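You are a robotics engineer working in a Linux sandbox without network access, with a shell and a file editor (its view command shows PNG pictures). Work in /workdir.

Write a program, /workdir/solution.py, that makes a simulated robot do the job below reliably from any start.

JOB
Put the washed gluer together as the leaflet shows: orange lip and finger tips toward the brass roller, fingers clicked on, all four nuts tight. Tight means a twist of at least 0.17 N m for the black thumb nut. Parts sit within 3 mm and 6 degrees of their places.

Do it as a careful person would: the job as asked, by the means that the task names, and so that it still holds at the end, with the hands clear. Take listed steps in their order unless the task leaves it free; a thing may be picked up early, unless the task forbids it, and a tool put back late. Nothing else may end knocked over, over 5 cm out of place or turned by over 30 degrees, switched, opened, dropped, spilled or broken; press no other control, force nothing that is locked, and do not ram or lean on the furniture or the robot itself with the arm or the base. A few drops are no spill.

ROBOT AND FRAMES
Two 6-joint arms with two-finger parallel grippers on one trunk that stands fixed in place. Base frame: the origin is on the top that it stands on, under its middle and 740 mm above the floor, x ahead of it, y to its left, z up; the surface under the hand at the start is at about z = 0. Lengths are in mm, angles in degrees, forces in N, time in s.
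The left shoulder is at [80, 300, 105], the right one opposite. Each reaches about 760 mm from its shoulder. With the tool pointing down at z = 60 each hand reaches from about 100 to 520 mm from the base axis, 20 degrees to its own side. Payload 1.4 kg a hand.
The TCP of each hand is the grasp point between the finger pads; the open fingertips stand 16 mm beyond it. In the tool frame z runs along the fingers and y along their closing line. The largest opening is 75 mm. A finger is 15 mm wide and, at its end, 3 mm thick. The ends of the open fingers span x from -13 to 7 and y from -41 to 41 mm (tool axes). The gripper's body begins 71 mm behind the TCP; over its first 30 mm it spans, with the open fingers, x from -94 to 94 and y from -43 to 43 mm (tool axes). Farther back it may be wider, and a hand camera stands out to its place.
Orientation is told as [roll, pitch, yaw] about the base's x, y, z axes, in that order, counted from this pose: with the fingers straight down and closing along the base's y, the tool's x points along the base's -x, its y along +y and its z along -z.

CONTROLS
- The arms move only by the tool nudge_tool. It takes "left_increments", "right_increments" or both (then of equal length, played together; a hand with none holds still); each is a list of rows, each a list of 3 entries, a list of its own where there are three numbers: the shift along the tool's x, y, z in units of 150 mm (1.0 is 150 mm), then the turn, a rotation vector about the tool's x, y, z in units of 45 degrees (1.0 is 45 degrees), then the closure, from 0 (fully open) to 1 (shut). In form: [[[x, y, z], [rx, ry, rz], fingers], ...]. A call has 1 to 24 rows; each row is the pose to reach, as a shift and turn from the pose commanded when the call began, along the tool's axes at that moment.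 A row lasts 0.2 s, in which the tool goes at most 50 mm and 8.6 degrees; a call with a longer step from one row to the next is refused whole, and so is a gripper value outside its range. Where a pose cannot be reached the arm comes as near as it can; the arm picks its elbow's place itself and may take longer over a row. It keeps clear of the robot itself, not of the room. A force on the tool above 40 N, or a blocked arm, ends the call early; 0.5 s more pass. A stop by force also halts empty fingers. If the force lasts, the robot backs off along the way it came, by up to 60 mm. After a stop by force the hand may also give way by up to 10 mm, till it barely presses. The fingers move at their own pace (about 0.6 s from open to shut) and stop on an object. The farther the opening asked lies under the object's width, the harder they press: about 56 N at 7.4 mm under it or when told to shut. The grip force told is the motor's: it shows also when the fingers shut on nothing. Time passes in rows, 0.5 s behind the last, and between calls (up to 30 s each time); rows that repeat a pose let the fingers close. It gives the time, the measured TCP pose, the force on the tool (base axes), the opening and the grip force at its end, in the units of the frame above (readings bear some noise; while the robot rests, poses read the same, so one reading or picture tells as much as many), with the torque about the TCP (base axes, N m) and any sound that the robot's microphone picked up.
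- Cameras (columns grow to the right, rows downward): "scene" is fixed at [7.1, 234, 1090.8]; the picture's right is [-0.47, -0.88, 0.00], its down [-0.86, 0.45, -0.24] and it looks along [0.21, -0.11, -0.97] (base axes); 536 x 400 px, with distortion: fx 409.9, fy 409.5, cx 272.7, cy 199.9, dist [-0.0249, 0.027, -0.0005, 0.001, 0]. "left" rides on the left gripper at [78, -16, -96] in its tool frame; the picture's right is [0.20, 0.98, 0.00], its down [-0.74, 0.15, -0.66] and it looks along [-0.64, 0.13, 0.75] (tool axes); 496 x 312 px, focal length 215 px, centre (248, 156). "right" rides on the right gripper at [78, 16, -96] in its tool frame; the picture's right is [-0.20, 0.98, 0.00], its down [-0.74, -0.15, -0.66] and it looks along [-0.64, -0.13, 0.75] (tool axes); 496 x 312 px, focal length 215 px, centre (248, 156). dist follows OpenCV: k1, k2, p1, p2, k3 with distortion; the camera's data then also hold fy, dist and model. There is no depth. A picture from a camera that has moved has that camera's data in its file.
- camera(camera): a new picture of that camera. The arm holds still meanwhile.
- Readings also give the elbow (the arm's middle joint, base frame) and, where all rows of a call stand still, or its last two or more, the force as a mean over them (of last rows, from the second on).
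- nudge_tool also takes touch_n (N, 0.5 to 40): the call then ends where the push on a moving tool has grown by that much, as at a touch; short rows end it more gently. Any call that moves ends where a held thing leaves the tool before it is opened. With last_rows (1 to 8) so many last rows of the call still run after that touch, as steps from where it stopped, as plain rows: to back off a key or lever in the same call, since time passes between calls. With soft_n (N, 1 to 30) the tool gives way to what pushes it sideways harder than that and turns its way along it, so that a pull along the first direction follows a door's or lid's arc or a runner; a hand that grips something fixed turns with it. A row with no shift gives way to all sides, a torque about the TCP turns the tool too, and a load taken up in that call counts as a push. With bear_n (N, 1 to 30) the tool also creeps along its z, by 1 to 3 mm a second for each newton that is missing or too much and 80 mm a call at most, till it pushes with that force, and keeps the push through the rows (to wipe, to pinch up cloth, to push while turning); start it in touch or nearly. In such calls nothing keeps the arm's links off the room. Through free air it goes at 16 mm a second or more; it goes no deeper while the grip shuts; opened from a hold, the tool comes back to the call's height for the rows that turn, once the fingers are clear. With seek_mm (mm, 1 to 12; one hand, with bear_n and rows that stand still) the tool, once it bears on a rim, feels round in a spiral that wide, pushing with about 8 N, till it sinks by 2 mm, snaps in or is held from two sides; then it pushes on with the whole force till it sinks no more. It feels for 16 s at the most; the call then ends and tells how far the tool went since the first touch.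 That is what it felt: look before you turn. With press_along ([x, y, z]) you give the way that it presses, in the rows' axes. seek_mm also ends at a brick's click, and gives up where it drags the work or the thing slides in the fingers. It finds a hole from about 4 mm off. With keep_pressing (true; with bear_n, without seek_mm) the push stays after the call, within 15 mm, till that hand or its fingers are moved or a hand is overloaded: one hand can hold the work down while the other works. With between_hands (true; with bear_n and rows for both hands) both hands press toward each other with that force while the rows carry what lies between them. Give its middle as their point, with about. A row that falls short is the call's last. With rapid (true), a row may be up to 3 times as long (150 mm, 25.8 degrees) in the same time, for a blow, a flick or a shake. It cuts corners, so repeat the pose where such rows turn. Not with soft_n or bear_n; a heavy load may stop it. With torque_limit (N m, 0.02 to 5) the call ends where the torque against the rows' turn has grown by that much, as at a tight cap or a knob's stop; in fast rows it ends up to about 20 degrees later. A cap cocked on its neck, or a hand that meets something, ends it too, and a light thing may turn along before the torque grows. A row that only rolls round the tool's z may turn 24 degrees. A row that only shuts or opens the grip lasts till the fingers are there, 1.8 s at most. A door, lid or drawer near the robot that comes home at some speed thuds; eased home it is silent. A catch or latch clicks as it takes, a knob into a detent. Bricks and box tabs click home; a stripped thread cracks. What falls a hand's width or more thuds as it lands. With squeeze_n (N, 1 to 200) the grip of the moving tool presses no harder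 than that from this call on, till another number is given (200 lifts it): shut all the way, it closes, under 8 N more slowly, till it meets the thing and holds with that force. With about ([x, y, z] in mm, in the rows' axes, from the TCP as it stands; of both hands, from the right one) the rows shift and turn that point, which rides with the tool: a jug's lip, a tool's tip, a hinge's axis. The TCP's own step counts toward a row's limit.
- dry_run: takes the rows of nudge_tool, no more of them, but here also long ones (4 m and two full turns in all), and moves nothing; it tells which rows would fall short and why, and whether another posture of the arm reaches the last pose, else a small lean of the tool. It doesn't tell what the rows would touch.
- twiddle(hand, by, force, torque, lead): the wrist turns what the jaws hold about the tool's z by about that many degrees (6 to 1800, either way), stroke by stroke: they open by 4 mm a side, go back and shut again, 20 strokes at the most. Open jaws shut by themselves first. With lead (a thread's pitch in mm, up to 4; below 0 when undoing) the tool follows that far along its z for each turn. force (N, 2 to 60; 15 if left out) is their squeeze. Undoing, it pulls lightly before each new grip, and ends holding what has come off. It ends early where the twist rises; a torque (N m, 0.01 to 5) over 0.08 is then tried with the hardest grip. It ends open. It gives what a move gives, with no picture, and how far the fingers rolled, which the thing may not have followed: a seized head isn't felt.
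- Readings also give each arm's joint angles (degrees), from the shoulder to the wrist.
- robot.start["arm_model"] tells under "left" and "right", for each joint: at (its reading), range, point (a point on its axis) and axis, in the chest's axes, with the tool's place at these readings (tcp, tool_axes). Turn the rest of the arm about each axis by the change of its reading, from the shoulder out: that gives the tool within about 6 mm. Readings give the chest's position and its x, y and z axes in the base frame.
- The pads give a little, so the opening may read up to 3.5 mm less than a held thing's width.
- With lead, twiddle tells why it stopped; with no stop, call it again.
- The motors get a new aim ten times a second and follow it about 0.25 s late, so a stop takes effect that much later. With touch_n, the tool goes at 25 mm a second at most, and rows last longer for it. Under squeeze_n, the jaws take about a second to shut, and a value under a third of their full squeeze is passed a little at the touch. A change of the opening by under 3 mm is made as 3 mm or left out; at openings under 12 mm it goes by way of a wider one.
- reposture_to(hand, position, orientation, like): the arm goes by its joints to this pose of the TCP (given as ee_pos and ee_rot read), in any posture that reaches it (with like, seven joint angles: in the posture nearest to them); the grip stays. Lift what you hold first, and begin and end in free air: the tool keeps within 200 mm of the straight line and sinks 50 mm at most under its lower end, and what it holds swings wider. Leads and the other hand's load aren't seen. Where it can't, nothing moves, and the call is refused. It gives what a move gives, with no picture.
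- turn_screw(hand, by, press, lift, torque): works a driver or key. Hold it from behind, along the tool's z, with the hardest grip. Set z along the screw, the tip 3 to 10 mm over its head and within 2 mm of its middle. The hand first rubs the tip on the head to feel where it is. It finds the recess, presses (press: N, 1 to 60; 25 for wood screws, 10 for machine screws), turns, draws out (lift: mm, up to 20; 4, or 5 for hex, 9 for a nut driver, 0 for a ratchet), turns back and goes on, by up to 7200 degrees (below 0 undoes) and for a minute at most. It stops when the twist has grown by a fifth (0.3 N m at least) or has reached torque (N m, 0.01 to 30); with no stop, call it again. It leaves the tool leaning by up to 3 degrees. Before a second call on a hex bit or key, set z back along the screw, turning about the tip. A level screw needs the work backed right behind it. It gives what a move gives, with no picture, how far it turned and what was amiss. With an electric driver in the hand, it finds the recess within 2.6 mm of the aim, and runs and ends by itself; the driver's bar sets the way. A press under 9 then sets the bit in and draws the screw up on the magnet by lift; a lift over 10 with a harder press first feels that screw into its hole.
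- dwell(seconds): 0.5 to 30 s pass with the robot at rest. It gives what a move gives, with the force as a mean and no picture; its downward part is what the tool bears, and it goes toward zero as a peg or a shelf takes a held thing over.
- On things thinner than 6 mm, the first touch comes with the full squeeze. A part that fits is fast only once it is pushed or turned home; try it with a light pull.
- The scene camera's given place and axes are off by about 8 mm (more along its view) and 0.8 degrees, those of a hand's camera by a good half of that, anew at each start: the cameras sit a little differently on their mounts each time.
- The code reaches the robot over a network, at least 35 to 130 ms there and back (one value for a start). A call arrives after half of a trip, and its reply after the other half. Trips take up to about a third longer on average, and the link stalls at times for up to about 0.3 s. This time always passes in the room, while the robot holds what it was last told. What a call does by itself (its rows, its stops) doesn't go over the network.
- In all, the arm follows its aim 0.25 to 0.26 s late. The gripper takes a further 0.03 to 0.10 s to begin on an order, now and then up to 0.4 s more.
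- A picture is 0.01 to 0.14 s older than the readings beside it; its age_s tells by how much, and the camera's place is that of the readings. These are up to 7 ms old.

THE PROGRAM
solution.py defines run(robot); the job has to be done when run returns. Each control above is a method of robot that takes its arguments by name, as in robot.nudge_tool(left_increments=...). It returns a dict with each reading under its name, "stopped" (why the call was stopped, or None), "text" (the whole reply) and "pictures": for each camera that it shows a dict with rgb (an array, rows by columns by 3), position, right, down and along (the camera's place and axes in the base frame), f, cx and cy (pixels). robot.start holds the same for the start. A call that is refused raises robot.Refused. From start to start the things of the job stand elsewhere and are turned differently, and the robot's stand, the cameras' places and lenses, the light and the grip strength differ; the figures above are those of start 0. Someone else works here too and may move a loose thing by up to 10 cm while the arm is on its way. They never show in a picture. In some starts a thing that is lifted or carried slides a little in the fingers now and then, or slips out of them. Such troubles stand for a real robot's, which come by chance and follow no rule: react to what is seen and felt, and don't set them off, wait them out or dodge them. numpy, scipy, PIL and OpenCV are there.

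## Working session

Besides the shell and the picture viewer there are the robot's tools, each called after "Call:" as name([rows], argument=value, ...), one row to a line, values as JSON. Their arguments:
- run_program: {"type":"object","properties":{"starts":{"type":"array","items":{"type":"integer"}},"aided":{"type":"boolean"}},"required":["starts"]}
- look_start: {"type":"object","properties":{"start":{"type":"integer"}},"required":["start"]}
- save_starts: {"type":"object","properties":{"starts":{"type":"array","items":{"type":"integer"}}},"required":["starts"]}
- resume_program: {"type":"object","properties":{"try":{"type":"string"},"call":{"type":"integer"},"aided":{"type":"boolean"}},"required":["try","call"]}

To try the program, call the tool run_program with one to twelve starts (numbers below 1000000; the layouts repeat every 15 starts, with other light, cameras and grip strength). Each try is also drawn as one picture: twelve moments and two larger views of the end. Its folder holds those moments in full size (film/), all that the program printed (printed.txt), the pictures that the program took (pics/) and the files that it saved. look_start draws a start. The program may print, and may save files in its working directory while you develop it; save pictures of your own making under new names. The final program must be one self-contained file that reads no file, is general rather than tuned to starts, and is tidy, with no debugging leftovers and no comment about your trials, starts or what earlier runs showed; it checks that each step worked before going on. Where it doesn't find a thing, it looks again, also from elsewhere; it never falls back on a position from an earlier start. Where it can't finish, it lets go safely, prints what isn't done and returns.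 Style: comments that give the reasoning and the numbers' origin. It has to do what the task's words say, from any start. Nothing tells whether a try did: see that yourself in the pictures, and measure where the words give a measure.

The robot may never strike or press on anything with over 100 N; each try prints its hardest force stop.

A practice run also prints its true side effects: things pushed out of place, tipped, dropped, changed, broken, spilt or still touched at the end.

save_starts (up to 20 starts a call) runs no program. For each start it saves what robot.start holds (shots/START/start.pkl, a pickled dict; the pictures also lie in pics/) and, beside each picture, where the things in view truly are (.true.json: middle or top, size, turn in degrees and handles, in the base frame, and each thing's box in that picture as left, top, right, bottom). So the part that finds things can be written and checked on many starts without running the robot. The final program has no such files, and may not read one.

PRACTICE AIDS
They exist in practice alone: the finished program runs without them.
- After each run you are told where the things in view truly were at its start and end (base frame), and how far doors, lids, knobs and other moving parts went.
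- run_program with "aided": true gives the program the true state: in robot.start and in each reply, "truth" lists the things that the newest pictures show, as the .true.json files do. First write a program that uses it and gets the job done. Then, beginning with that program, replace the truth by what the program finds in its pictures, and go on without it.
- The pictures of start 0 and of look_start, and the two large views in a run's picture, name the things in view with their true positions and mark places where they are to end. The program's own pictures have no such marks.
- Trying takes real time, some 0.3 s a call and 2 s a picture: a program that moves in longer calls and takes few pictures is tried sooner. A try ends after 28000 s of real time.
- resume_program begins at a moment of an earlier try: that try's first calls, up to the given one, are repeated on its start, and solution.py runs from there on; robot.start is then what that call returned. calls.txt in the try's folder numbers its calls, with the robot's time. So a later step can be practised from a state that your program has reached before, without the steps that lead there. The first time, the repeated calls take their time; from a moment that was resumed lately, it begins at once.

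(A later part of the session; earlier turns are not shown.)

```bash
cd /workdir && cat src/p3_arm.py src/p2_vision.py
```

```text
# ---------------------------------------------------------------------------------------------
# The arms
# ---------------------------------------------------------------------------------------------

JOINTS = [0, 1, 3, 4, 5, 6]  # the readings' third joint is a dummy
OPEN = 75.0
STIFFNESS = np.array([80.0, 85, 80, 10, 10, 10])  # N m per radian, from the joints' give under a load
STRAIGHTEST = 39.0  # with the elbow bent less than this, the readings go off by 5 to 15 mm
FRICTION = 0.1  # degrees by which a sliding joint trails its aim
# A joint sticks up to 0.4 degrees off its aim. A shake that dies away leaves it in the middle.
SHAKE = np.outer([0.9, -0.8, 0.7, -0.6, 0.5, -0.4, 0.3, 0], [1, 1, -1, 1, 1, 1])


class Arm:
    """One arm. Its methods take true poses and allow for the errors of the readings."""

    def __init__(self, robot, side):
        self.robot, self.side = robot, side
        self.sign = 1 if side == "left" else -1
        model, chest = robot.start["arm_model"][side], np.round(robot.start["chest position"])
        self.rest, self.range = np.array(model["at"])[JOINTS], np.array(model["range"], float)[JOINTS]
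        self.range[2, 0] = STRAIGHTEST
        axes, points = np.array(model["axis"])[JOINTS], np.array(model["point"])[JOINTS] + chest
        self.foot = points[0] * [1, 1, 0]
        self.screws = np.zeros((6, 4, 4))
        for screw, axis, point in zip(self.screws, axes / norm(axes, axis=1, keepdims=True), points):
            screw[:3] = np.c_[skew(axis), np.cross(point, axis)]
        self.rest_pose = shift(*model["tcp"] + chest)
        self.rest_pose[:3, :3] = Rotation.from_matrix(np.array(model["tool_axes"]).T).as_matrix()
        self.set_errors(np.zeros(18))
        self.q, self.snapped = self.rest, False
        self.read(robot.start)
        self.mount = inv(self.reading) @ View(robot.start["pictures"][side]).camera
        self.aim, self.aim_known = self.reading, False  # the commanded pose, which no reply tells
        self.goal = self.q  # where the joints are meant to be
        self.trim = np.zeros(6)  # what the aim needs beyond that, in degrees
        self.weight, self.load_point = 0.0, np.zeros(3)  # the load, and its place in the tool's axes
        self.grip = OPEN  # the opening asked for
        self.held = None
        self.stop = ""  # why a move was last cut short

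    # Kinematics

    def set_errors(self, errors):
        """The readings' errors: six joint offsets, a move of the tool and a move of the foot (radians)."""
        self.errors, self.offsets = errors, np.degrees(errors[:6])
        # The range binds both the reading, which is commanded, and the true angle, which meets the end stop.
        self.limits = self.range - np.c_[np.minimum(self.offsets, 0), np.maximum(self.offsets, 0)]
        self.tool_error, self.foot_error = twist(errors[6:12]), about(self.foot, twist(errors[12:]))

    def forward(self, q):
        """The pose that is read at these joint angles, and the joints' motions in the tool's axes."""
        t = np.radians(q - self.rest)[:, None, None]
        turns = np.eye(4) + np.sin(t) * self.screws + (1 - np.cos(t)) * (self.screws @ self.screws)
        chain = [self.rest_pose]
        for T in turns[::-1]:
            chain.append(T @ chain[-1])
        outer = np.array(chain[5::-1])
        motions = inv(outer) @ self.screws @ outer
        return chain[-1], motions[:, [0, 1, 2, 2, 0, 1], [3, 3, 3, 1, 2, 0]].T

    def inverse(self, pose, q):
        scale = np.array([1, 1, 1, 200, 200, 200])  # the wrist is about 200 mm long
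        for _ in range(25):
            here, J = self.forward(q)
            error, J = scale * untwist(inv(here) @ pose), scale[:, None] * J
            if abs(error).max() < 0.01:
                return q
            step = np.degrees(np.linalg.solve(J.T @ J + 9 * np.eye(6), J.T @ error))
            q = q + step * min(1, 25 / abs(step).max())
        return None

    def pose_at(self, q):
        return self.foot_error @ self.forward(q + self.offsets)[0] @ self.tool_error

    def joints_for(self, pose, near=None, spare=1.0):
        """Joint angles for a true pose, or None if it would leave less than `spare` degrees to a limit."""
        if near is None:
            bearing = self.bearing_of(pose[:3, 3])
            roll = (yaw_of(pose @ DOWN) - bearing + 180) % 360 - 180
            near = np.array([-self.sign * bearing, 30, 80, 60, 90, self.sign * roll])
        q = self.inverse(inv(self.foot_error) @ pose @ inv(self.tool_error), near + self.offsets)
        return None if q is None or self.spare(q - self.offsets) < spare else q - self.offsets

    def needs(self, pose, near=None):
        q = self.joints_for(pose, near, spare=0.5)
        if q is None:
            raise Trouble("it is out of reach")
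        return q

    def spare(self, q):
        return min((q - self.limits[:, 0]).min(), (self.limits[:, 1] - q).min())

    def bearing_of(self, point):
        return np.degrees(np.arctan2(point[1] - self.foot[1], point[0] - self.foot[0]))

    def lifted(self, q, height):
        """Joint angles that much higher; the tool leans outward as far as the wrist's range needs it."""
        pose = raised(self.pose_at(q), height)
        outward = turn(yaw=self.bearing_of(pose[:3, 3]))
        for lean in range(0, 50, 3):
            higher = self.joints_for(about(pose[:3, 3], outward @ turn(pitch=-lean) @ inv(outward)) @ pose, q,
                                     min(4, self.spare(q)))
            if higher is not None:
                return higher
        return None

    def give(self, q, force):
        """By how much the aim must lead the joints for the tool to exert a force at the load point."""
        pose, J = self.forward(q)
        force = (self.foot_error @ self.forward(q + self.offsets)[0])[:3, :3].T @ force
        return np.degrees(J.T @ np.r_[force, np.cross(self.load_point, force)] / 1000 / STIFFNESS)

    # Commands

    @property
    def pose(self):
        return self.pose_at(self.q)

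    @property
    def lag(self):
        """How far the load point is from its goal, in the base's axes."""
        return moved(self.pose, self.load_point) - moved(self.pose_at(self.goal), self.load_point)

    def read(self, reply):
        self.reading = shift(*reply[self.side + "_ee_pos"]) @ turn(*reply[self.side + "_ee_rot"]) @ DOWN
        self.q = self.inverse(self.reading, np.array(reply[self.side + "_joint angles"])[JOINTS])
        self.opening, self.torque = reply[self.side + "_opening"], reply[self.side + "_torque"][2]
        self.text = reply["text"]
        self.snapped = self.snapped or "snap" in self.text or "click" in self.text

    def rows(self, poses):
        steps = [untwist(inv(self.aim) @ pose) for pose in poses]
        for last, x in zip(steps, steps[1:]):
            if norm(x[3:] - last[3:]) > np.pi:  # past half a turn, a rotation vector flips
                x[3:] *= 1 - 2 * np.pi / norm(x[3:])
        return {self.side + "_increments": [[list(x[:3] / 150), list(np.degrees(x[3:]) / 45), 1 - self.grip / OPEN]
                                            for x in steps]}

    def send(self, aims):
        """Plays a row for each set of joint angles."""
        poses = [self.aim]
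        for q in aims:
            last, pose = poses[-1], self.forward(q)[0]
            distance, angle = gap(last, pose)
            count = int(max(distance / 48, angle / 8.2)) + 1  # a row may be 50 mm and 8.6 degrees long
            poses += [blend(last, pose, (k + 1) / count) for k in range(count)]
        for first in range(1, len(poses), 24):
            reply = self.robot.nudge_tool(**self.rows(poses[first:first + 24]))
            self.read(reply)
            self.aim = poses[first:first + 24][-1]
            if reply["stopped"] or "out of reach" in self.text:
                self.aim, self.goal = self.reading, self.q
                self.aim_known = "now the measured one" in self.text
                note('STOP', self.side, reply["stopped"], [l for l in self.text.split('\n') if 'reach' in l])  # dbg
                self.stop = reply["stopped"] or "the pose is out of reach"
                raise Trouble(self.stop)

    def aim_for(self, q, push=0.0):
        return q + self.trim + self.give(q, np.array([0, 0, self.weight - push]))

    def renew_aim(self):
        """Makes the commanded pose known again by the one call that takes an absolute pose."""
        angles = Rotation.from_matrix((self.aim @ DOWN)[:3, :3]).as_euler("xyz", degrees=True)
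        try:
            self.read(self.robot.reposture_to(hand=self.side, position=list(self.aim[:3, 3]),
                                              orientation=list(angles), like=list(np.insert(self.q, 2, 0))))
            self.aim_known, self.trim = True, np.zeros(6)
        except self.robot.Refused:
            pass  # settling makes up for a wrong aim, only more slowly

    def correct_aim(self):
        """In free air: puts most of a miss of the goal down to the commanded pose, and makes up for it."""
        here, goal = self.forward(self.q)[0], self.forward(self.goal)[0]
        self.aim = blend(goal, here, 0.7) @ inv(goal) @ self.aim
        self.send([self.aim_for(self.goal)] * 2)

    def follow(self, path, push=0.0, shake=False):
        """Goes through a list of joint angles, one a row, leading each moving joint by its friction."""
        steps = np.diff([self.goal] + list(path), axis=0)
        aims = [self.aim_for(q, push) + FRICTION * np.tanh(step / 0.05) for q, step in zip(path, steps)]
        self.goal = path[-1]
        self.send(aims + list(self.aim_for(self.goal, push) + SHAKE) if shake else aims)

    def eased(self, a, b):
        """The rows from one set of joint angles to another, slow at both ends."""
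        distance, angle = gap(self.pose_at(a), self.pose_at(b))
        count = int(max(distance / 28, angle / 5, abs(b - a).max() / 5)) + 2
        return [a + share * (b - a) for share in 0.5 - 0.5 * np.cos(np.pi * np.arange(1, count + 1) / count)]

    def straight(self, pose, step=10.0, push=0.0, shake=False):
        """Goes in a straight line, `step` mm a row."""
        start, path = self.pose_at(self.goal), [self.goal]
        distance, angle = gap(start, pose)
        count = int(max(distance, 3 * angle) / step) + 1
        for k in range(count):
            path.append(self.joints_for(blend(start, pose, (k + 1) / count), path[-1], 0))
            if path[-1] is None:
                raise Trouble("the way is out of reach")
        self.follow(path[1:], push, shake)

    def rise(self, height):
        path = [self.lifted(self.goal, z) for z in np.linspace(0, height, int(height / 8) + 2)[1:]]
        self.follow([self.goal] + [q for q in path if q is not None])

    def shake(self):
        self.send(self.aim_for(self.goal) + SHAKE)

    def go(self, pose, tolerance=0.8):
        """Goes straight to a pose in free air and settles there; on the way it learns the weight that it carries."""
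        self.straight(pose, shake=True)
        likely = self.held.kind.weight if self.held else 0.0
        for attempt in range(5):
            if attempt:
                self.shake()
            lag, error = self.lag, self.goal - self.q
            # Each landing scatters by 0.4 mm, so little is learnt from a small miss.
            gain = 0.9 if norm(lag) > 2.5 else 0.2
            per_newton = self.give(self.goal, np.array([0, 0, 1.0]))
            extra = per_newton @ error / (per_newton @ per_newton)
            # The limits keep a hand that is held up from pressing harder and harder.
            self.weight = np.clip(self.weight + gain * extra, likely - 2, likely + 2.5)
            self.trim = np.clip(self.trim + 0.5 * gain * (error - extra * per_newton), -1.5, 1.5)
            if norm(lag[:2]) < tolerance and abs(lag[2]) < 2 * tolerance:
                break
        note('   go', attempt, lag, self.weight, self.trim)  # dbg
        if norm(lag) > 5:
            self.relax(likely)
            self.aim_known = False
            raise Trouble("the hand is held up")

    def relax(self, weight):
        """Stops pushing: the arm stays where it is and bears this weight."""
        self.goal, self.weight, self.trim = self.q, weight, np.zeros(6)
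        self.send([self.aim_for(self.goal)] * 2)

    def set_grip(self, opening, squeeze=200):
        self.grip = float(np.clip(opening, 0, OPEN))
        self.read(self.robot.nudge_tool(**self.rows([self.aim] * 3), squeeze_n=squeeze))

    def picture(self):
        view = View(self.robot.camera(camera=self.side)["pictures"][self.side])
        view.arm, view.q, view.opening = self, self.q, self.opening
        self.mount_camera(view)
        keep(self, view)  # dbg
        return view

    def mount_camera(self, view):
        view.tool = self.pose_at(view.q)
        view.camera = view.tool @ self.mount
        view.blockers = hand_bodies(inv(self.mount), view.opening)[:3]

    def calibrate_camera(self):
        """Finds the camera's place on the hand from the outlines of the fingers at three openings."""
        views = []
        for opening in (15, 45, OPEN):
            self.set_grip(opening)
            views.append(self.picture())
        for view in views:
            view.camera, view.blockers = np.eye(4), []
        told, best = inv(self.mount), Fit(None)
        prior = np.diag(sigmas(4, 0.5) ** -2.0)  # as the task gives the mount's error
        for start in [told] + [view.slide(JAW, [told @ jaw], 22)[0] @ inv(jaw)
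                               for view in views[1:] for jaw in jaw_poses(view.opening)]:
            tool = start
            for reach in (8, 6, 4, 3, 2, 1.5, 1.5):
                parts = []
                for view in views:
                    jaws = [tool @ jaw for jaw in jaw_poses(view.opening)]
                    for jaw, other in (jaws, jaws[::-1]):
                        rows = view.visible_edges(JAW, jaw, [(JAW, other)])
                        parts.append(view.equations(rows, jaw, np.eye(4), reach))
                H, g, share = (sum(column) for column in zip(*parts))
                tool = twist(np.linalg.solve(H + prior, g - prior @ untwist(tool @ inv(told)))) @ tool
            best = max(best, Fit(tool, share / len(parts)), key=lambda fit: fit.share)
        note('mount', self.side, best.share, untwist(best.pose @ inv(told)) * U)  # dbg
        self.mount = inv(best.pose)
# ---------------------------------------------------------------------------------------------
# Fitting shapes to pictures
# ---------------------------------------------------------------------------------------------

NEAR = 120.0  # about the distance from a hand camera to its fingertips


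def sigmas(position, angle):
    """Uncertainties of a pose, from mm and degrees (one number, or one for each axis)."""
    return np.r_[np.broadcast_to(position, 3), np.radians(np.broadcast_to(angle, 3))]


def grid(reach, step, axes=np.eye(3)[:2]):
    """Offsets within a disc or ball along the given axes."""
    line = np.arange(-(reach // step), reach // step + 1) * step
    points = np.stack(np.meshgrid(*[line] * len(axes)), -1).reshape(-1, len(axes))
    return points[norm(points, axis=1) <= reach] @ axes


class Fit:
    """A fitted pose, the share of the edge samples that lie on an edge, and their number."""

    def __init__(self, pose, share=0.0, count=0, information=None):
        self.pose, self.share, self.count, self.information = pose, share, count, information


class View:
    """A picture with its camera's pose. Poses given to its methods are in the same axes as that."""

    def __init__(self, picture):
        self.rgb = picture["rgb"]
        self.focal = picture["f"]
        self.centre = np.array([picture["cx"], picture["cy"]]) - 0.5  # pixel middles are whole numbers here
        self.size = np.array(self.rgb.shape[1::-1])
        self.camera = shift(*picture["position"])
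        axes = np.c_[picture["right"], picture["down"], picture["along"]]
        self.camera[:3, :3] = Rotation.from_matrix(axes).as_matrix()
        # The gamma lifts the shadows, where much of the dark blue frame lies.
        self.image = cv2.GaussianBlur(255 * (self.rgb / np.float32(255)) ** np.float32(0.7), (0, 0), 0.5)
        self.blockers = []  # (shape, pose in the camera's axes) of what rides with the camera
        self.oriented = None
        # Light and colour cast vary, so colours are told as log ratios to the table's green.
        logs = np.log(cv2.GaussianBlur(self.rgb.astype(np.float32), (0, 0), 0.8) + 3)
        colour = np.dstack([logs[..., 0] - logs[..., 1], logs[..., 2] - logs[..., 1], logs[..., 1]])
        green = colour[(colour[..., 0] < -0.06) & (colour[..., 1] < -0.04) & (colour[..., 2] > 3.8)]
        self.colour = colour - (np.median(green, axis=0) if len(green) else 0)  # redder, bluer, brighter

    def pixels(self, points):
        """Where points in the camera's axes show."""
        return points[:, :2] / np.maximum(points[:, 2:], 1) * self.focal + self.centre

    def on_plane(self, uv, height=0.0):
        """The points at that height that show at these pixels (far away, if they look level or up)."""
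        rays = np.c_[(uv - self.centre) / self.focal, np.ones(len(uv))] @ self.camera[:3, :3].T
        eye = self.camera[:3, 3]
        return eye + rays * (height - eye[2]) / np.minimum(rays[:, 2:], -1e-3)

    def unblocked(self, points, others=(), margin=3):
        """Which points (camera's axes) lie in the picture and are not behind the hand or `others`."""
        uv = self.pixels(points)
        free = (points[:, 2] > 20) & (uv > margin).all(1) & (uv < self.size - 1 - margin).all(1)
        to_camera = inv(self.camera)
        for shape, pose, grow in ([(s, p, 0.7) for s, p in self.blockers]
                                  + [(s, to_camera @ p, 0.3) for s, p in others]):
            if free.any():
                back = inv(pose)
                free[free] = ~shape.hides(back[:3, 3], moved(back, points[free]), grow)
        return free

    def visible_edges(self, shape, pose, others=()):
        local = inv(self.camera) @ pose
        rows = shape.outline(inv(local)[:3, 3])
        return rows[self.unblocked(moved(local, rows[:, :3]), others)]

    def project_edges(self, rows, pose):
        """Edge samples in the camera's axes, their pixels, and the edges' normals in the picture."""
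        local = inv(self.camera) @ pose
        points = moved(local, rows[:, :3])
        uv = self.pixels(points)
        along = self.pixels(points + 0.1 * rows[:, 3:] @ local[:3, :3].T) - uv
        return points, uv, np.c_[-along[:, 1], along[:, 0]] / (norm(along, axis=1, keepdims=True) + 1e-9)

    def nearest_edges(self, uv, normals, reach):
        """How far along each normal the likeliest edge lies (pixels), and its strength (0 to 1)."""
        t = np.arange(-reach - 1, reach + 1.01, 0.5)
        across = uv[:, None] + t[:, None] * normals[:, None]
        profile = 0
        for side in (-1, 0, 1):
            at = (across + side * normals[:, None, ::-1] * [-1, 1]).astype(np.float32)
            profile = profile + cv2.remap(self.image, at, None, cv2.INTER_CUBIC, borderMode=cv2.BORDER_REPLICATE) / 3
        slope = norm(profile[:, 2:] - profile[:, :-2], axis=2)
        before, here, after, t = slope[:, :-2], slope[:, 1:-1], slope[:, 2:], t[2:-2]
        peak = (here > before) & (here >= after) & (here > 4)  # the grain gives slopes of up to 4
        merit = np.where(peak, np.minimum(here, 25) ** 0.7 * np.exp(-0.5 * (t / (0.6 * reach)) ** 2), 0)
        best = np.arange(len(uv)), merit.argmax(1)
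        bend = np.minimum(before[best] - 2 * here[best] + after[best], -1e-6)
        offset = t[best[1]] + 0.25 * (before[best] - after[best]) / bend
        return np.where(peak[best], offset, 0), np.where(peak[best], np.minimum(here[best] / 15, 1), 0)

    def equations(self, rows, pose, anchor, reach):
        """Normal equations for a small move of the shape in the anchor's axes, and the share that fits."""
        points, uv, normals = self.project_edges(rows, pose)
        # Close to the camera, half a millimetre makes several pixels; there they count as if seen from farther off.
        depth = np.maximum(points[:, 2:], NEAR)
        offset, strength = self.nearest_edges(uv, normals * depth / points[:, 2:], reach)
        local = inv(self.camera) @ anchor
        rate = self.focal / depth * np.c_[normals, -(normals * points[:, :2]).sum(1) / points[:, 2]]
        rate = rate @ local[:3, :3]
        J = np.c_[rate, np.cross(moved(inv(local), points), rate)]
        # An edge is found to 0.25 px, but neighbouring samples share their errors: each counts as 0.7 px.
        weight = 2 * strength / (1 + (offset / (0.3 * reach + 0.1)) ** 2) ** 2
        return J.T @ (J * weight[:, None]), J.T @ (weight * offset), np.mean((abs(offset) < 0.8) & (strength > 0))

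    def fit(self, shape, pose, sigma, anchor=None, others=(), reaches=(3, 2, 1.5, 1.5), expected=None):
        """Moves the shape's edges onto the picture's, starting from `pose`.

        The shape is thought to lie at `expected`, give or take `sigma` in the anchor's axes.
        """
        expected = pose if expected is None else expected
        anchor = expected if anchor is None else anchor
        prior = np.diag(sigma ** -2.0)
        rows, seen_at = None, None
        for reach in reaches:
            if rows is None or gap(seen_at, pose)[0] > 1.5 or gap(seen_at, pose)[1] > 2:
                rows, seen_at = self.visible_edges(shape, pose, others), pose
            if len(rows) < 8:
                return Fit(pose, information=0 * prior)
            H, g, share = self.equations(rows, pose, anchor, reach)
            strayed = untwist(inv(anchor) @ pose @ inv(expected) @ anchor)
            pose = anchor @ twist(np.linalg.solve(H + prior, g - prior @ strayed)) @ inv(anchor) @ pose
        return Fit(pose, share, len(rows), H)

    def silhouette(self, bodies, grow=0):
        """A mask of the pixels that the bodies cover, widened by `grow` pixels."""
        mask = np.zeros(self.rgb.shape[:2], np.uint8)
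        for shape, pose in bodies:
            local = inv(self.camera) @ pose
            for corners in shape.corners_by_solid:
                points = moved(local, corners)
                points = points[points[:, 2] > 5]
                if len(points) > 2:
                    outline = cv2.convexHull((16 * self.pixels(points)).round().astype(np.int32))
                    cv2.fillConvexPoly(mask, outline, 1, shift=4)
        return cv2.dilate(mask, np.ones((2 * grow + 1,) * 2)) > 0

    def hand_mask(self):
        return self.silhouette([(shape, self.camera @ pose) for shape, pose in self.blockers], 3)

    def edge_maps(self):
        """Edge strength for eight directions; capped, so that no single strong edge rules."""
        if self.oriented is None:
            smooth = cv2.GaussianBlur(self.image, (0, 0), 0.6)
            gx, gy = (cv2.Sobel(smooth, cv2.CV_32F, *d) / 8 for d in ((1, 0), (0, 1)))
            slopes = [norm(gx * np.float32(np.cos(t)) + gy * np.float32(np.sin(t)), axis=2)
                      for t in np.arange(8) * np.pi / 8]
            self.oriented = np.array([cv2.GaussianBlur(np.clip(slopes[k] - slopes[k - 4], 0, 8), (0, 0), 0.8)
                                      for k in range(8)])
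            self.oriented[:, self.hand_mask()] = 1  # neither for nor against
        return self.oriented

    def read_map(self, values, points, outside, *layer):
        """The values of a map where points (camera's axes, in an array of any shape) show."""
        u, v = self.pixels(points.reshape(-1, 3)).round().astype(int).T.reshape((2,) + points.shape[:-1])
        inside = (u >= 0) & (v >= 0) & (u < self.size[0]) & (v < self.size[1])
        return np.where(inside, values[(*layer, v * inside, u * inside)], outside)

    def sweep(self, shape, poses, offsets, paint=None, count=1):
        """Tries each pose at each offset, and gives those at which edges and colour agree best."""
        found, steps = [], (offsets @ self.camera[:3, :3])[:, None]
        for pose in poses:
            local = inv(self.camera) @ pose
            rows = shape.outline(inv(local)[:3, 3])
            points, _, normals = self.project_edges(rows[::1 + len(rows) // 120], pose)
            bins = np.round(np.arctan2(normals[:, 1], normals[:, 0]) / np.pi * 8).astype(int) % 8
            votes = self.read_map(self.edge_maps(), points + steps, 1, bins).mean(1)
            if paint is not None:
                faces = shape.faces[::1 + len(shape.faces) // 60, :3]
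                votes *= 0.2 + self.read_map(paint, moved(local, faces) + steps, 0.5).mean(1)
            found.append((votes.max(), shift(*offsets[votes.argmax()]) @ pose))
        return [pose for _, pose in sorted(found, key=lambda item: -item[0])[:count]]

    def slide(self, shape, poses, reach, others=(), count=1):
        """Shifts each pose across the picture, by up to `reach` pixels, to where the most edges agree."""
        maps = np.pad(self.edge_maps(), ((0, 0), (reach, reach), (reach, reach)), constant_values=1)
        found = []
        for pose in poses:
            rows = self.visible_edges(shape, pose, others)
            if len(rows) < 8:
                continue
            points, uv, normals = self.project_edges(rows[::1 + len(rows) // 400], pose)
            bins = np.round(np.arctan2(normals[:, 1], normals[:, 0]) / np.pi * 8).astype(int) % 8
            votes = sum(maps[k, y:y + 2 * reach + 1, x:x + 2 * reach + 1]
                        for (x, y), k in zip(uv.round().astype(int), bins)) / len(uv)
            y, x = np.unravel_index(votes.argmax(), votes.shape)
            step = np.array([x - reach, y - reach]) / np.mean(1 / points[:, 2]) / self.focal
            found.append((votes[y, x], shift(*self.camera[:3, :2] @ step) @ pose))
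        return [pose for _, pose in sorted(found, key=lambda item: -item[0])[:count]]
```

```bash
cd /workdir && cat e6.py; cat ss.py; cat nn.py; cat t17.py; cat dv.py; python3 ss.py 24 42 | tail -30
```

```text
# test of the fallback: the outer fingers get no push while held
_click = Handler.click_on
def click_on(self, arm, most):
    if arm.held is not None and abs((inv(self.bench.frame) @ arm.pose)[1, 3]) > 20: return
    _click(self, arm, most)
Handler.click_on = click_on
"""one line a move: ss.py run start... [env F=regex to keep]"""
import sys,re,ld,os
for st in sys.argv[2:]:
    t=open(ld.rundir(int(sys.argv[1]),int(st))+'/notes.txt').read(); out=[]
    for blk in re.split(r'\n(?=\[\d+ p-?\d+\] ==)',t)[1:]:
        L=[l for l in blk.split('\n') if l.startswith('[')]; m=re.search(r"p(\d+)\] == (.*) \('(.).*, (-?\d+)\) (\w)",L[0])
        s=f"p{m[1]} {m[2][:9]} {m[3]}{m[4]}{'' if m[5]=='T' else ' relay'}"
        num=lambda l:[float(x) for x in re.findall(r'-?\d+\.?\d*',l.split(']',1)[1])]
        fr=[num(l)[0] for l in L if '  frame' in l]
        if fr: s+=' f%.0f'%(100*min(fr))
        k=0
        for l in L:
            if ' sink ' in l and num(l): s+=' s%.1f'%num(l)[-1]
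            if ' feel ' in l: s+=' F%.1f'%num(l)[-1]
            if ' push ' in l: s+=' P%.0f%s'%(num(l)[0],'+' if 'True' in l else '-')
            if 'SLID' in l and max(map(abs,num(l)[2:]))>2.5: s+=' SLID(%.0f,%.0f,%.0f)'%tuple(num(l)[i] for i in (2,4,6))
            if ' fitted ' in l: s+=' in%.0f:%.1f'%(100*num(l)[0],num(l)[2])
            if 'WIDE' in l: s+=' WIDE%.0f(%.0f,%.0f)'%(100*num(l)[0],*num(l)[2:4])
            if ' idle ' in l: s+=' idle%.0f/%.0f'%(100*num(l)[0],num(l)[1])
            if ' stroke 30' in l or ' stroke 40' in l: k+=1
            if ' stroke 200' in l: s+=f' {k}x['+' '.join(l.split()[5:][-7:])+']'
            if any(w in l for w in ('TROUBLE','SOUND','CRASH')): s+=' | '+re.sub(r'stopped in row \d+ \(\w+ hand\): |TROUBLE |; the commanded.*','',l.split(']',1)[1])[:50].strip()
        out.append(s)
    print('---',st); print('\n'.join(o[:260] for o in out if re.search(os.environ.get('F','.'),o)))
"""compact notes: nt.py run start [regex] [from-regex]"""
import sys,re,ld
t=open(ld.rundir(int(sys.argv[1]),int(sys.argv[2]))+'/notes.txt').read()
pat=sys.argv[3] if len(sys.argv)>3 else '==|TROUBLE|CRASH|sink|seated|SOUND|STOP|lifted|push|stock|cpu'
t=t[re.search(sys.argv[4] if len(sys.argv)>4 else '==',t).start():]
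if len(sys.argv)>5: t=t[:re.search(sys.argv[5],t).start()]
for l in t.split('\n'):
    if re.search(pat,l):
        l=re.sub(r'-?\d+\.\d+',lambda m:('%.1f'%float(m[0])).replace('-0.0','0').replace('.0',''),l) if 'share' not in pat else l
        if '==' not in l and 'TROUBLE' not in l: l=re.sub(r'^\[\d+ (p\d+)\]',r'\1',l)
        print(re.sub(r' +',' ',l).replace('[ ','[')[:170])
from dv import *
import sys
run,st=int(sys.argv[1]),int(sys.argv[2]); ims=[]
k=int(os.environ.get('K',2)); w,h=map(int,os.environ.get('WH','496,312').split(','))
for n in map(int,sys.argv[3:]):
    v=load(run,st,n); items,held=scene(v)
    crop=None if w==496 else (moved(v.tool,(0,0,float(os.environ.get("Z",20)))),w,h)
    if not os.environ.get('ONLY')=='fit': ims.append(draw(v,[],k=k,gamma=.6,crop=crop))
    al=items+([held] if held else [])
    if not os.environ.get('ONLY')=='raw': ims.append(draw(v,al,k=k,others=al,gamma=.6,crop=crop))
save('a',tiles(ims,int(os.environ.get('C',2))))
from prog import *
import ld, time, pickle
from ld import grid as tiles, save, vd, nviews, small
def bench(st):
    class R: start=ld.start(st%15)
    return Bench(R)
def load(run,st,n,b=None,cal=None):
    d=vd(run,st,n); v=View(dict(d['pic'],rgb=d['rgb'])); v.q,v.opening,v.tool=d['q'],d['opening'],d['tool']; v.side=d['side']; v.truth=d['truth']; v.d=d
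    v.camera=v.tool@d['mount']; v.blockers=hand_bodies(inv(d['mount']),v.opening)[:3]
    if b is not None:
        v.arm=b.arms[d['side']=='right']; v.arm.mount_camera(v)
    return v
def draw(v,items,k=2,others=(),crop=None,gamma=.7):
    im=cv2.resize(ld.gam(v.rgb,gamma),None,fx=k,fy=k,interpolation=cv2.INTER_CUBIC); cols=[(255,255,0),(255,0,255),(0,255,255),(255,0,0),(255,255,255)]; pts=[]
    for i,(s,p) in enumerate(items):
        rows=v.visible_edges(s,p,[o for o in others if o[1] is not p])
        uv=(v.project_edges(rows,p)[1]+.5)*k if len(rows) else []
        for x,y in uv: im[int(y),int(x)]=cols[i%5]; pts.append((x,y))
    if crop is not None:
        c=(v.pixels(moved(inv(v.camera),np.array([crop[0]],float)))[0]*k).astype(int); w,h=crop[1]*k//2,crop[2]*k//2
        im=np.pad(im,((2000,2000),(2000,2000),(0,0)))[2000+c[1]-h:2000+c[1]+h,2000+c[0]-w:2000+c[0]+w]
    return np.ascontiguousarray(im[::-1,::-1])
def calibrated(run,st):
    b=bench(st); c=pickle.load(open(ld.rundir(run,st)+'/cal.pkl','rb')); b.frame=c['frame']
    for a,e,m in zip(b.arms,c['errors'],c['mounts']): a.set_errors(e); a.mount=m
    return b
def all_truth(run,st):
    T={}
    for n in range(nviews(run,st)):
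        for t in vd(run,st,n)['truth'] or []: T[t['name'],tuple(t['centre'])]=t
    return list(T.values())
def stocked(run,st):
    b=calibrated(run,st); V=[load(run,st,n,b) for n in range(nviews(run,st))]; V=[v for v in V if v.opening>70]
    L,P=pickle.load(open(ld.rundir(run,st)+'/found.pkl','rb')); K={k.name:k for k in KINDS}
    if run==12:
        for v in V: v.camera=raised(v.camera,2.1)
        for a in b.arms:
            e=a.errors.copy(); e[14]+=2.1; a.set_errors(e)
    b.leaflet=[(LEAFLET,l) for l in L]; b.parts=[Part(K[n],p) for n,p in P]; b.bare=Overhead(V,0)
    b.fixtures += [(CRADLE, part.pose) for part in b.parts if part.kind in (BRASS_ROLLER, BLACK_ROLLER)]
    return b
KN={k.name:k for k in KINDS}
def scene(v):
    w=v.d['world']; items=[(FRAME,w['frame'])]; held=None
    for n,p,ih,f in w['parts']:
        if p is None: held=(KN[n].shape,v.tool@ih)
        elif f: items.append((KN[n].shape,p))
    return items,held
def job_at(run,st,left):
    class R: start=ld.start(st%15); Refused=KeyError
    j=Job(R); restore(j,ld.rundir(run,st),left); return j
--- 42
p33 glue pan l0 f85 in70:0.6
p40 bronze be l7 f82 s-0.5 in85:0.0
p47 bronze be l-14 relay
p51 bronze be r14 | it is not where it was
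p57 bronze be l14 f84 s-0.6 in92:0.8
p64 brass rol l7 f94 s0.4 in94:-0.7
p71 wiper bar r14 f86 SLID(4,3,-1) s0.1 in90:-1.5
p78 peg bar r21 f82 s-1.6 in84:-0.6
p85 brass fin r21 | the held thing left the tool
p93 brass fin r21 f88 s5.2 F0.9 P13+ in85:0.1
p101 brass fin r35 relay
p105 brass fin l7 f88 SLID(-1,-0,11) s1.7 P25- P34- P34- in62:0.4 | it does not sit in its place
p115 brass fin l14 f85 in75:0.4 in71:0.3 SLID(-1,0,12) s6.6 F2.1 s1.2 P25- P34- P34- in69:0.2 | it does not sit in its place
p126 brass fin l21 f77 in66:0.3 in63:0.3 SLID(-0,1,17) s0.6 P25- P34- P34- in63:0.3 | it does not sit in its place
p137 brass fin l28 relay f88 in61:0.6 in61:0.3
p141 brass fin l7 f87 SLID(0,0,3) s0.4 P25- P34- P34- in80:-0.1 | it does not sit in its place
p151 brass fin l14 f86 in83:0.1 in73:0.2 SLID(-4,-1,5) s8.7 F8.9 s7.9 s8.3 F5.2 s3.0 P25- s2.6 P25- s7.8 F5.6 s2.9 P25- s3.2 P25- s7.6 F5.3 s2.7 P25- s8.1 F5.2 s3.2 P25- s8.6 F5.7 s3.4 P25- s3.0 P25- s8.2 F5.3 s3.4 P25- s3.0 P25- s7.9 F5.1 s2.9 P25- s3.3 P25- 
p176 brass fin l21 f87 SLID(-6,-2,-0) s10.8 F11.6 s10.8 s10.6 F11.2 s10.9 s11.0 F11.4 s10.9 s11.0 F11.3 s10.9 s10.9 F11.2 s10.8 s10.7 F11.1 s10.3 s10.7 F11.2 s10.4 s10.7 F11.5 s10.8 s10.5 F11.1 s10.4 s10.3 F10.9 s10.4 s10.3 F10.9 s10.4 s10.6 F11.1 s10.5 s10.5 
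p198 brass fin l0 relay SLID(-1,0,12) | the pose is out of reach
p203 brass fin l-7 relay SLID(-0,0,11)
p207 brass fin l7 f84 SLID(-1,-0,11) s7.2 F2.6 s1.5 P25- P34- P34- in72:0.5 | it does not sit in its place
p217 brass fin l14 f90 in60:0.5 in68:0.5 SLID(0,-1,3) s7.1 F3.8 s1.1 P25- P34- P34- in67:1.9 | it does not sit in its place
```

```bash
cd /workdir && export OMP_NUM_THREADS=1 OPENBLAS_NUM_THREADS=1; python3 nn.py 24 42 'held|==|sink|push|fitted|lying|closed|line up|pegs|TROUB|grasp' 'p85\] ==' 'p115\] ==' | head -70; K=4 WH=110,90 C=4 Z=20 python3 t17.py 24 42 103 106 107 108 109 110 111 112
```

```text
p85] == brass finger ('right', (0, 0, 3), 0, 21) True [403.9 22.6 56.8 0. 0. 1.3]
p86 lying 0.9 0.9 181 [2.4 -3.1 -0.1 0. -0.1 -1.2]
p87 lying 0.8 0.8 181 [1.2 -0.1 -0.5 0 0 0.2]
p87 at grasp [0.3 0.1 2.2]
p87 closed 13.1 [0.5 -0.2 1.9] 50.3
p88 held 90/88 [0.1 0 0 0 -1.5 -0.2]
p88 STOP right stopped in row 5 (right hand): the held thing left the tool; the commanded pose is now the measured one []
[362 p88] TROUBLE stopped in row 5 (right hand): the held thing left the tool; the commanded pose is now the measured one
[380 p93] == brass finger ('right', (0, 0, 3), 0, 21) True [403.9 22.6 56.8 0. 0. 1.3]
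p94 lying 0.9 0.9 181 [1.1 -2.6 0.2 0. 0 -0.8]
p95 lying 0.8 0.8 181 [0.8 -1.2 -0.1 0 -0. 0]
p95 at grasp [0.4 0.4 3.3]
p95 closed 13.1 [0.2 0.7 1. ] 50.1
p96 held 84/88 [-0.3 -0.4 0 -0.2 -1.1 -0.2]
p97 held 82/92 [-0.2 -0.3 0 -0.2 -1.1 -0.2]
p98 held 85/90 [-0.3 -0.3 0 -0.1 -0.8 -0.1]
p98 pegs 0.9 250 [-0.2 -0.3 0.1 0 -0.9 -0.2]
p98 line up [-0.2 -0.3 -1.6 -0.3 1.4 0.1]
p99 held 82/85 [-0.4 -0.2 0 -0.2 -0.8 -0.1]
p99 pegs 0.8 238 [-0.3 -0.2 0.1 0 -1 -0.1]
p99 line up [0.3 -0.5 -0.8 -0.2 0.9 0.4]
p99 sink 0,0.8,5.9 -0.1,1.1,5.8 0.1,0.6,5.6 -0.1,0.7,5.2
p99 sink
p100 pegs 0.9 230 [-0.2 -0.1 -0.1 -0.1 -0.9 -0.2]
p100 push 13 True
p101 pegs 0.9 235 [-0.2 0 -0.1 -0.1 -0.8 -0.1]
p101 fitted 0.8 181 0.1
[429 p101] == brass finger ('right', (0, 0, 3), 180, 35) False [140. 20. 0. 0. 0. -60.]
p102 lying 0.8 0.8 132 [-4.9 1.2 -0.1 0 0 3.5 ]
p103 lying 0.7 0.7 130 [-0.8 1.3 0.1 0 -0. -1.6]
p103 at grasp [1.7 -0.9 1.3 ]
p103 closed 13.1 [0.9 0.6 0.6] 49.9
p104 held 68/78 [-0.1 -0.1 0 0.1 -0.8 0]
p105 held 76/86 [-0.2 -0.1 0 0.1 -0.5 -0.1 ]
[449 p105] == brass finger ('left', (0, 0, 3), 0, 7) True [402.9 66 56.8 0. 0. 1.3]
p106 lying 0.9 0.9 183 [5.3 -4.5 -0.2 0.1 0. -0.7]
p107 lying 0.8 0.8 182 [0.7 0 0 0 0 -1]
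p107 at grasp [-1 0.4 1.3]
p107 closed 13 [-0.7 0.5 1.1] 50
p108 held SLID 61/72 [-0.9 0.1 -0.2 0.5 10.9 0.4]
p109 held 80/78 [0 0 0 -0.1 0.1 -0. ]
p110 held 76/80 [0 0.2 0 -0.1 0.4 0.1]
p110 pegs 0.9 209 [-0.2 -0.3 -0.3 0 -0.6 0]
p110 line up [-1 0.4 -1 0.1 1.6 -0.1]
p111 held 79/82 [0 0.2 0 -0.3 0.2 0]
p111 pegs 0.9 209 [-0.2 -0.1 -0.2 0 -0.7 -0.1]
p111 line up [-0.4 -0.3 -0.8 -0.1 0 0.2]
p112 held 74/79 [0 0.1 0 -0.1 0.1 0]
p112 pegs 0.9 200 [-0.1 -0.2 -0.2 0 -0.7 0]
p112 line up [-0.5 1.4 0.1 0 0.9 -0.3]
p112 sink -1.1,-0.1,2.6 -1.3,-0.5,2.2 -1,0,2 -1,-0.1,1.7
p112 push 25 False
p113 pegs 0.9 191 [0.2 0 -0.1 0 -0.6 -0.1]
p113 push 34 False
p114 pegs 0.9 193 [0.2 0 -0.1 0 -0.3 -0.1]
p114 push 34 False
p115 pegs 0.9 194 [0.3 0 -0.2 -0.1 -0.3 -0.1]
p115 fitted 0.6 170 0.4
[557 p115] TROUBLE it does not sit in its place
```

View /workdir/v/a.png

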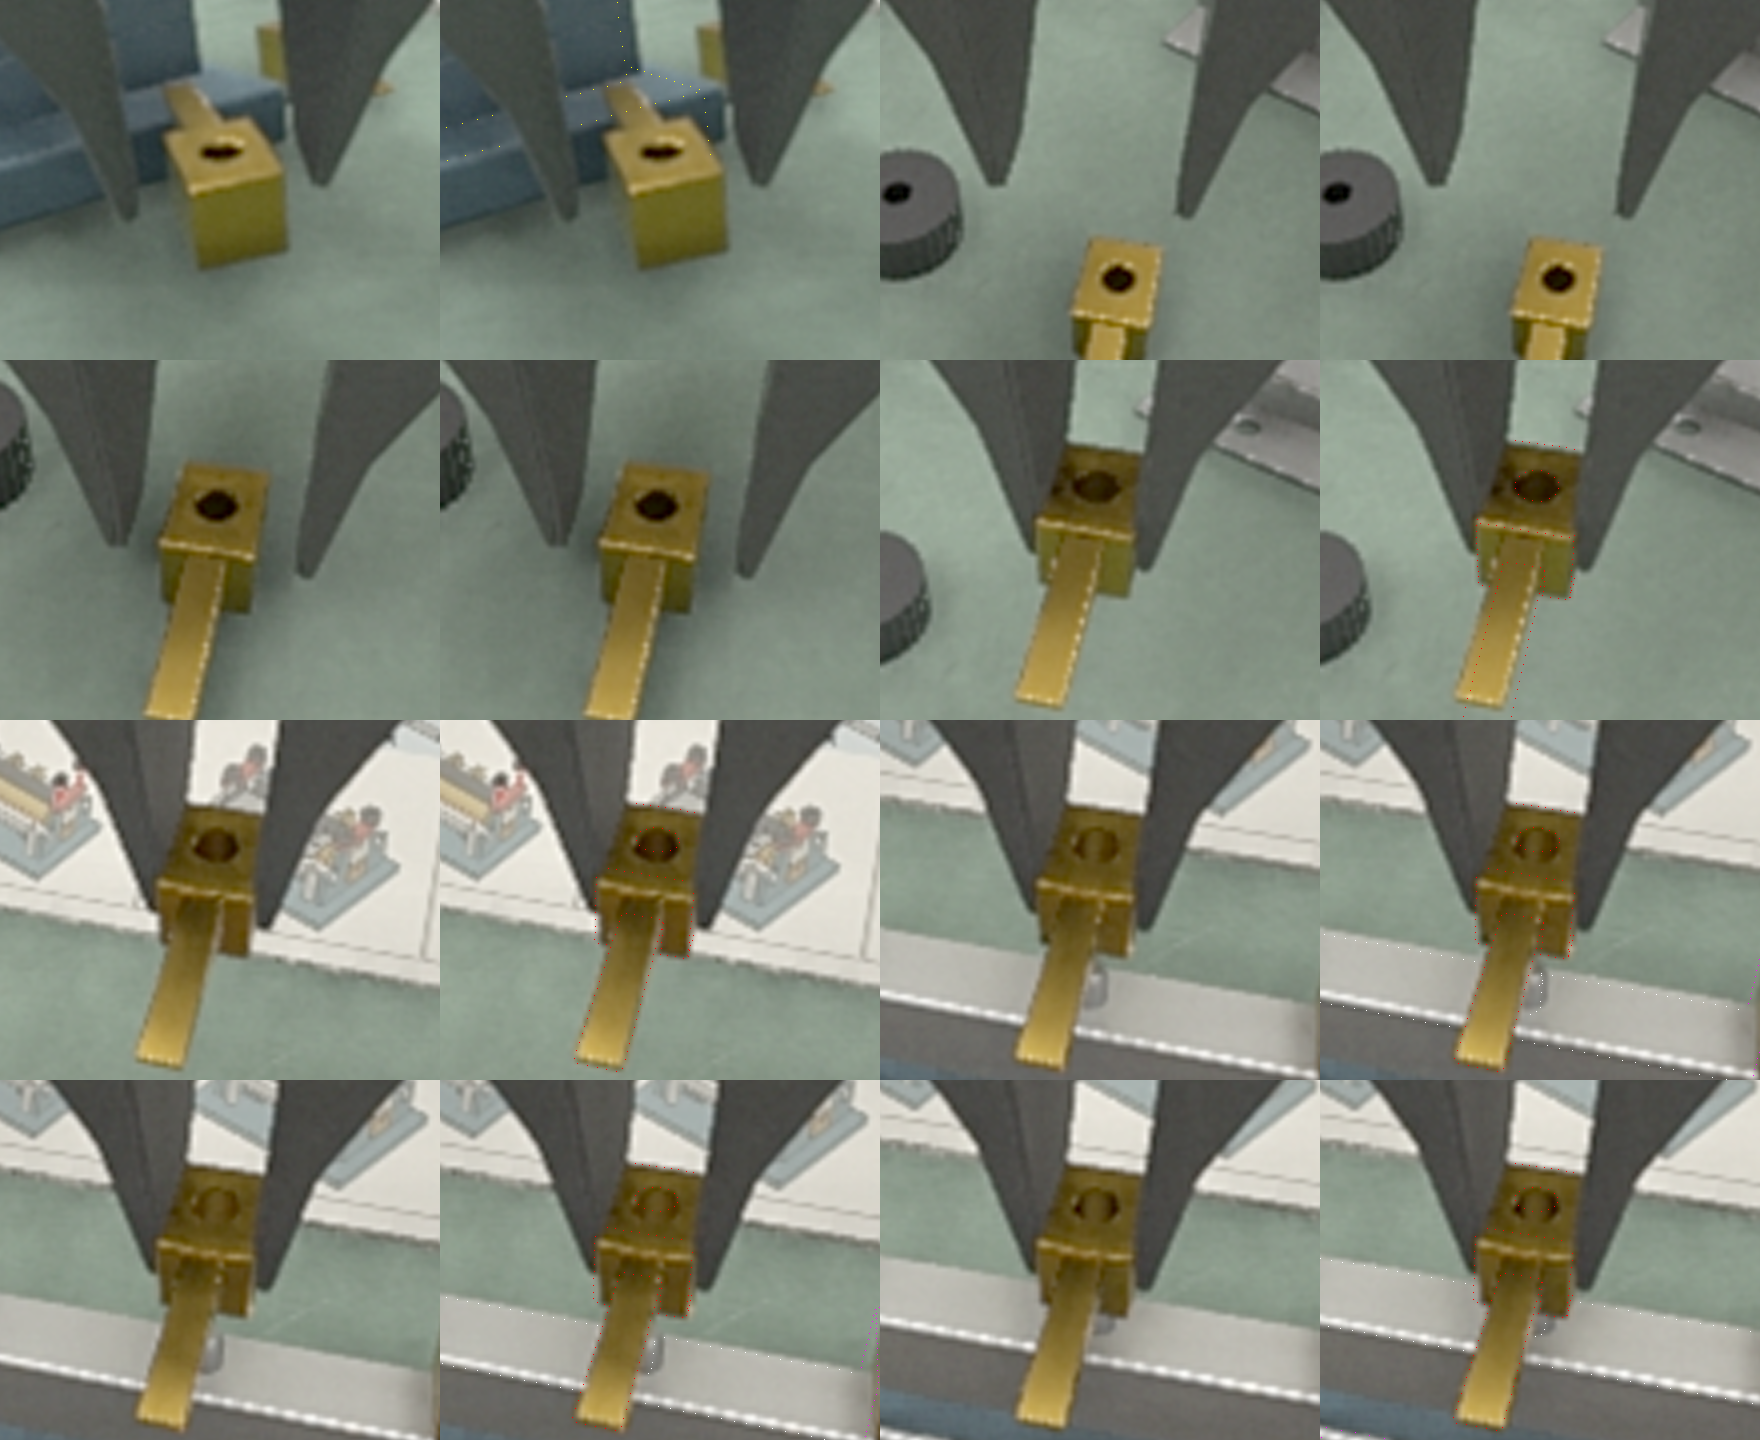

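```bash
cd /workdir && export OMP_NUM_THREADS=1 OPENBLAS_NUM_THREADS=1; K=4 WH=110,100 C=4 Z=45 python3 t17.py 24 42 113 114 115 117 100 101; awk '/^#5(1[5-9]|2[0-9]|3[0-9]) /{n=$1} /left_wrist_force|left_ee_pos|heard|stopped/{if(n)print n,$0} /^#540 /{exit}' runs/024_start42/replies.txt | head -70 | cut -c1-150
```

```text
#515 left_ee_pos: [404.6, 55.8, 88.6]
#515 left_wrist_force: [-0.2, 0.9, 20.3]
#516 left_ee_pos: [402.9, 56.6, 86.5]
#516 left_wrist_force: [-0.7, -0.1, 21.5]
#517 left_ee_pos: [401.9, 57.0, 84.7]
#517 left_wrist_force: [-0.5, 0.1, 23.9]
#518 left_ee_pos: [402.0, 57.0, 81.5]
#518 left_wrist_force: [0.6, -1.0, 26.1]
#519 left_ee_pos: [401.5, 56.9, 81.0]
#519 left_wrist_force: [-1.7, 0.6, 27.7]
#520 left_ee_pos: [401.5, 56.9, 81.0]
#520 left_wrist_force: [-1.5, 0.5, 27.4]
#521 left_ee_pos: [402.0, 56.9, 82.1]
#521 left_wrist_force: [1.1, -1.4, 26.7]
#522 left_ee_pos: [402.5, 56.2, 86.4]
#522 left_wrist_force: [-0.4, -0.6, 23.7]
#523 left_ee_pos: [403.7, 55.9, 88.6]
#523 left_wrist_force: [-1.8, 1.3, 20.4]
#524 left_ee_pos: [403.7, 54.6, 89.2]
#524 left_wrist_force: [-3.1, 1.1, 14.5]
#525 left_ee_pos: [404.7, 54.9, 90.1]
#525 left_wrist_force: [-1.1, 1.2, 10.9]
#526 left_ee_pos: [405.3, 55.2, 90.9]
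#526 left_wrist_force: [-1.7, 1.2, 9.7]
#527 left_ee_pos: [405.8, 55.0, 91.7]
#527 left_wrist_force: [-2.4, 1.4, 5.0]
#528 left_ee_pos: [405.2, 54.3, 92.1]
#528 left_wrist_force: [-6.0, 4.6, 0.0]
#529 left_ee_pos: [405.5, 53.8, 92.8]
#529 left_wrist_force: [-0.7, 1.2, -0.6]
#530 left_ee_pos: [405.1, 54.1, 112.4]
#530 left_wrist_force: [-2.5, 3.1, -3.0]
#531 left_ee_pos: [405.2, 54.2, 112.3]
#531 left_wrist_force: [-0.4, 1.2, -0.6]
#533 left_ee_pos: [405.6, 53.2, 98.4]
#533 left_wrist_force: [-1.2, 1.9, -2.1]
#534 left_ee_pos: [406.5, 54.7, 98.5]
#534 left_wrist_force: [-2.8, 1.1, -1.1]
#535 left_ee_pos: [406.1, 53.4, 92.8]
#535 left_wrist_force: [3.0, -2.7, 3.2]
#536 left_ee_pos: [405.4, 53.3, 91.6]
#536 left_wrist_force: [1.7, -0.7, 5.3]
#537 left_ee_pos: [405.6, 53.8, 91.1]
#537 left_wrist_force: [0.2, -0.7, 9.9]
#538 left_ee_pos: [405.1, 53.6, 90.3]
#538 left_wrist_force: [0.2, -0.1, 11.2]
#539 left_ee_pos: [404.9, 53.7, 89.7]
#539 left_wrist_force: [-1.4, 1.3, 14.1]
```

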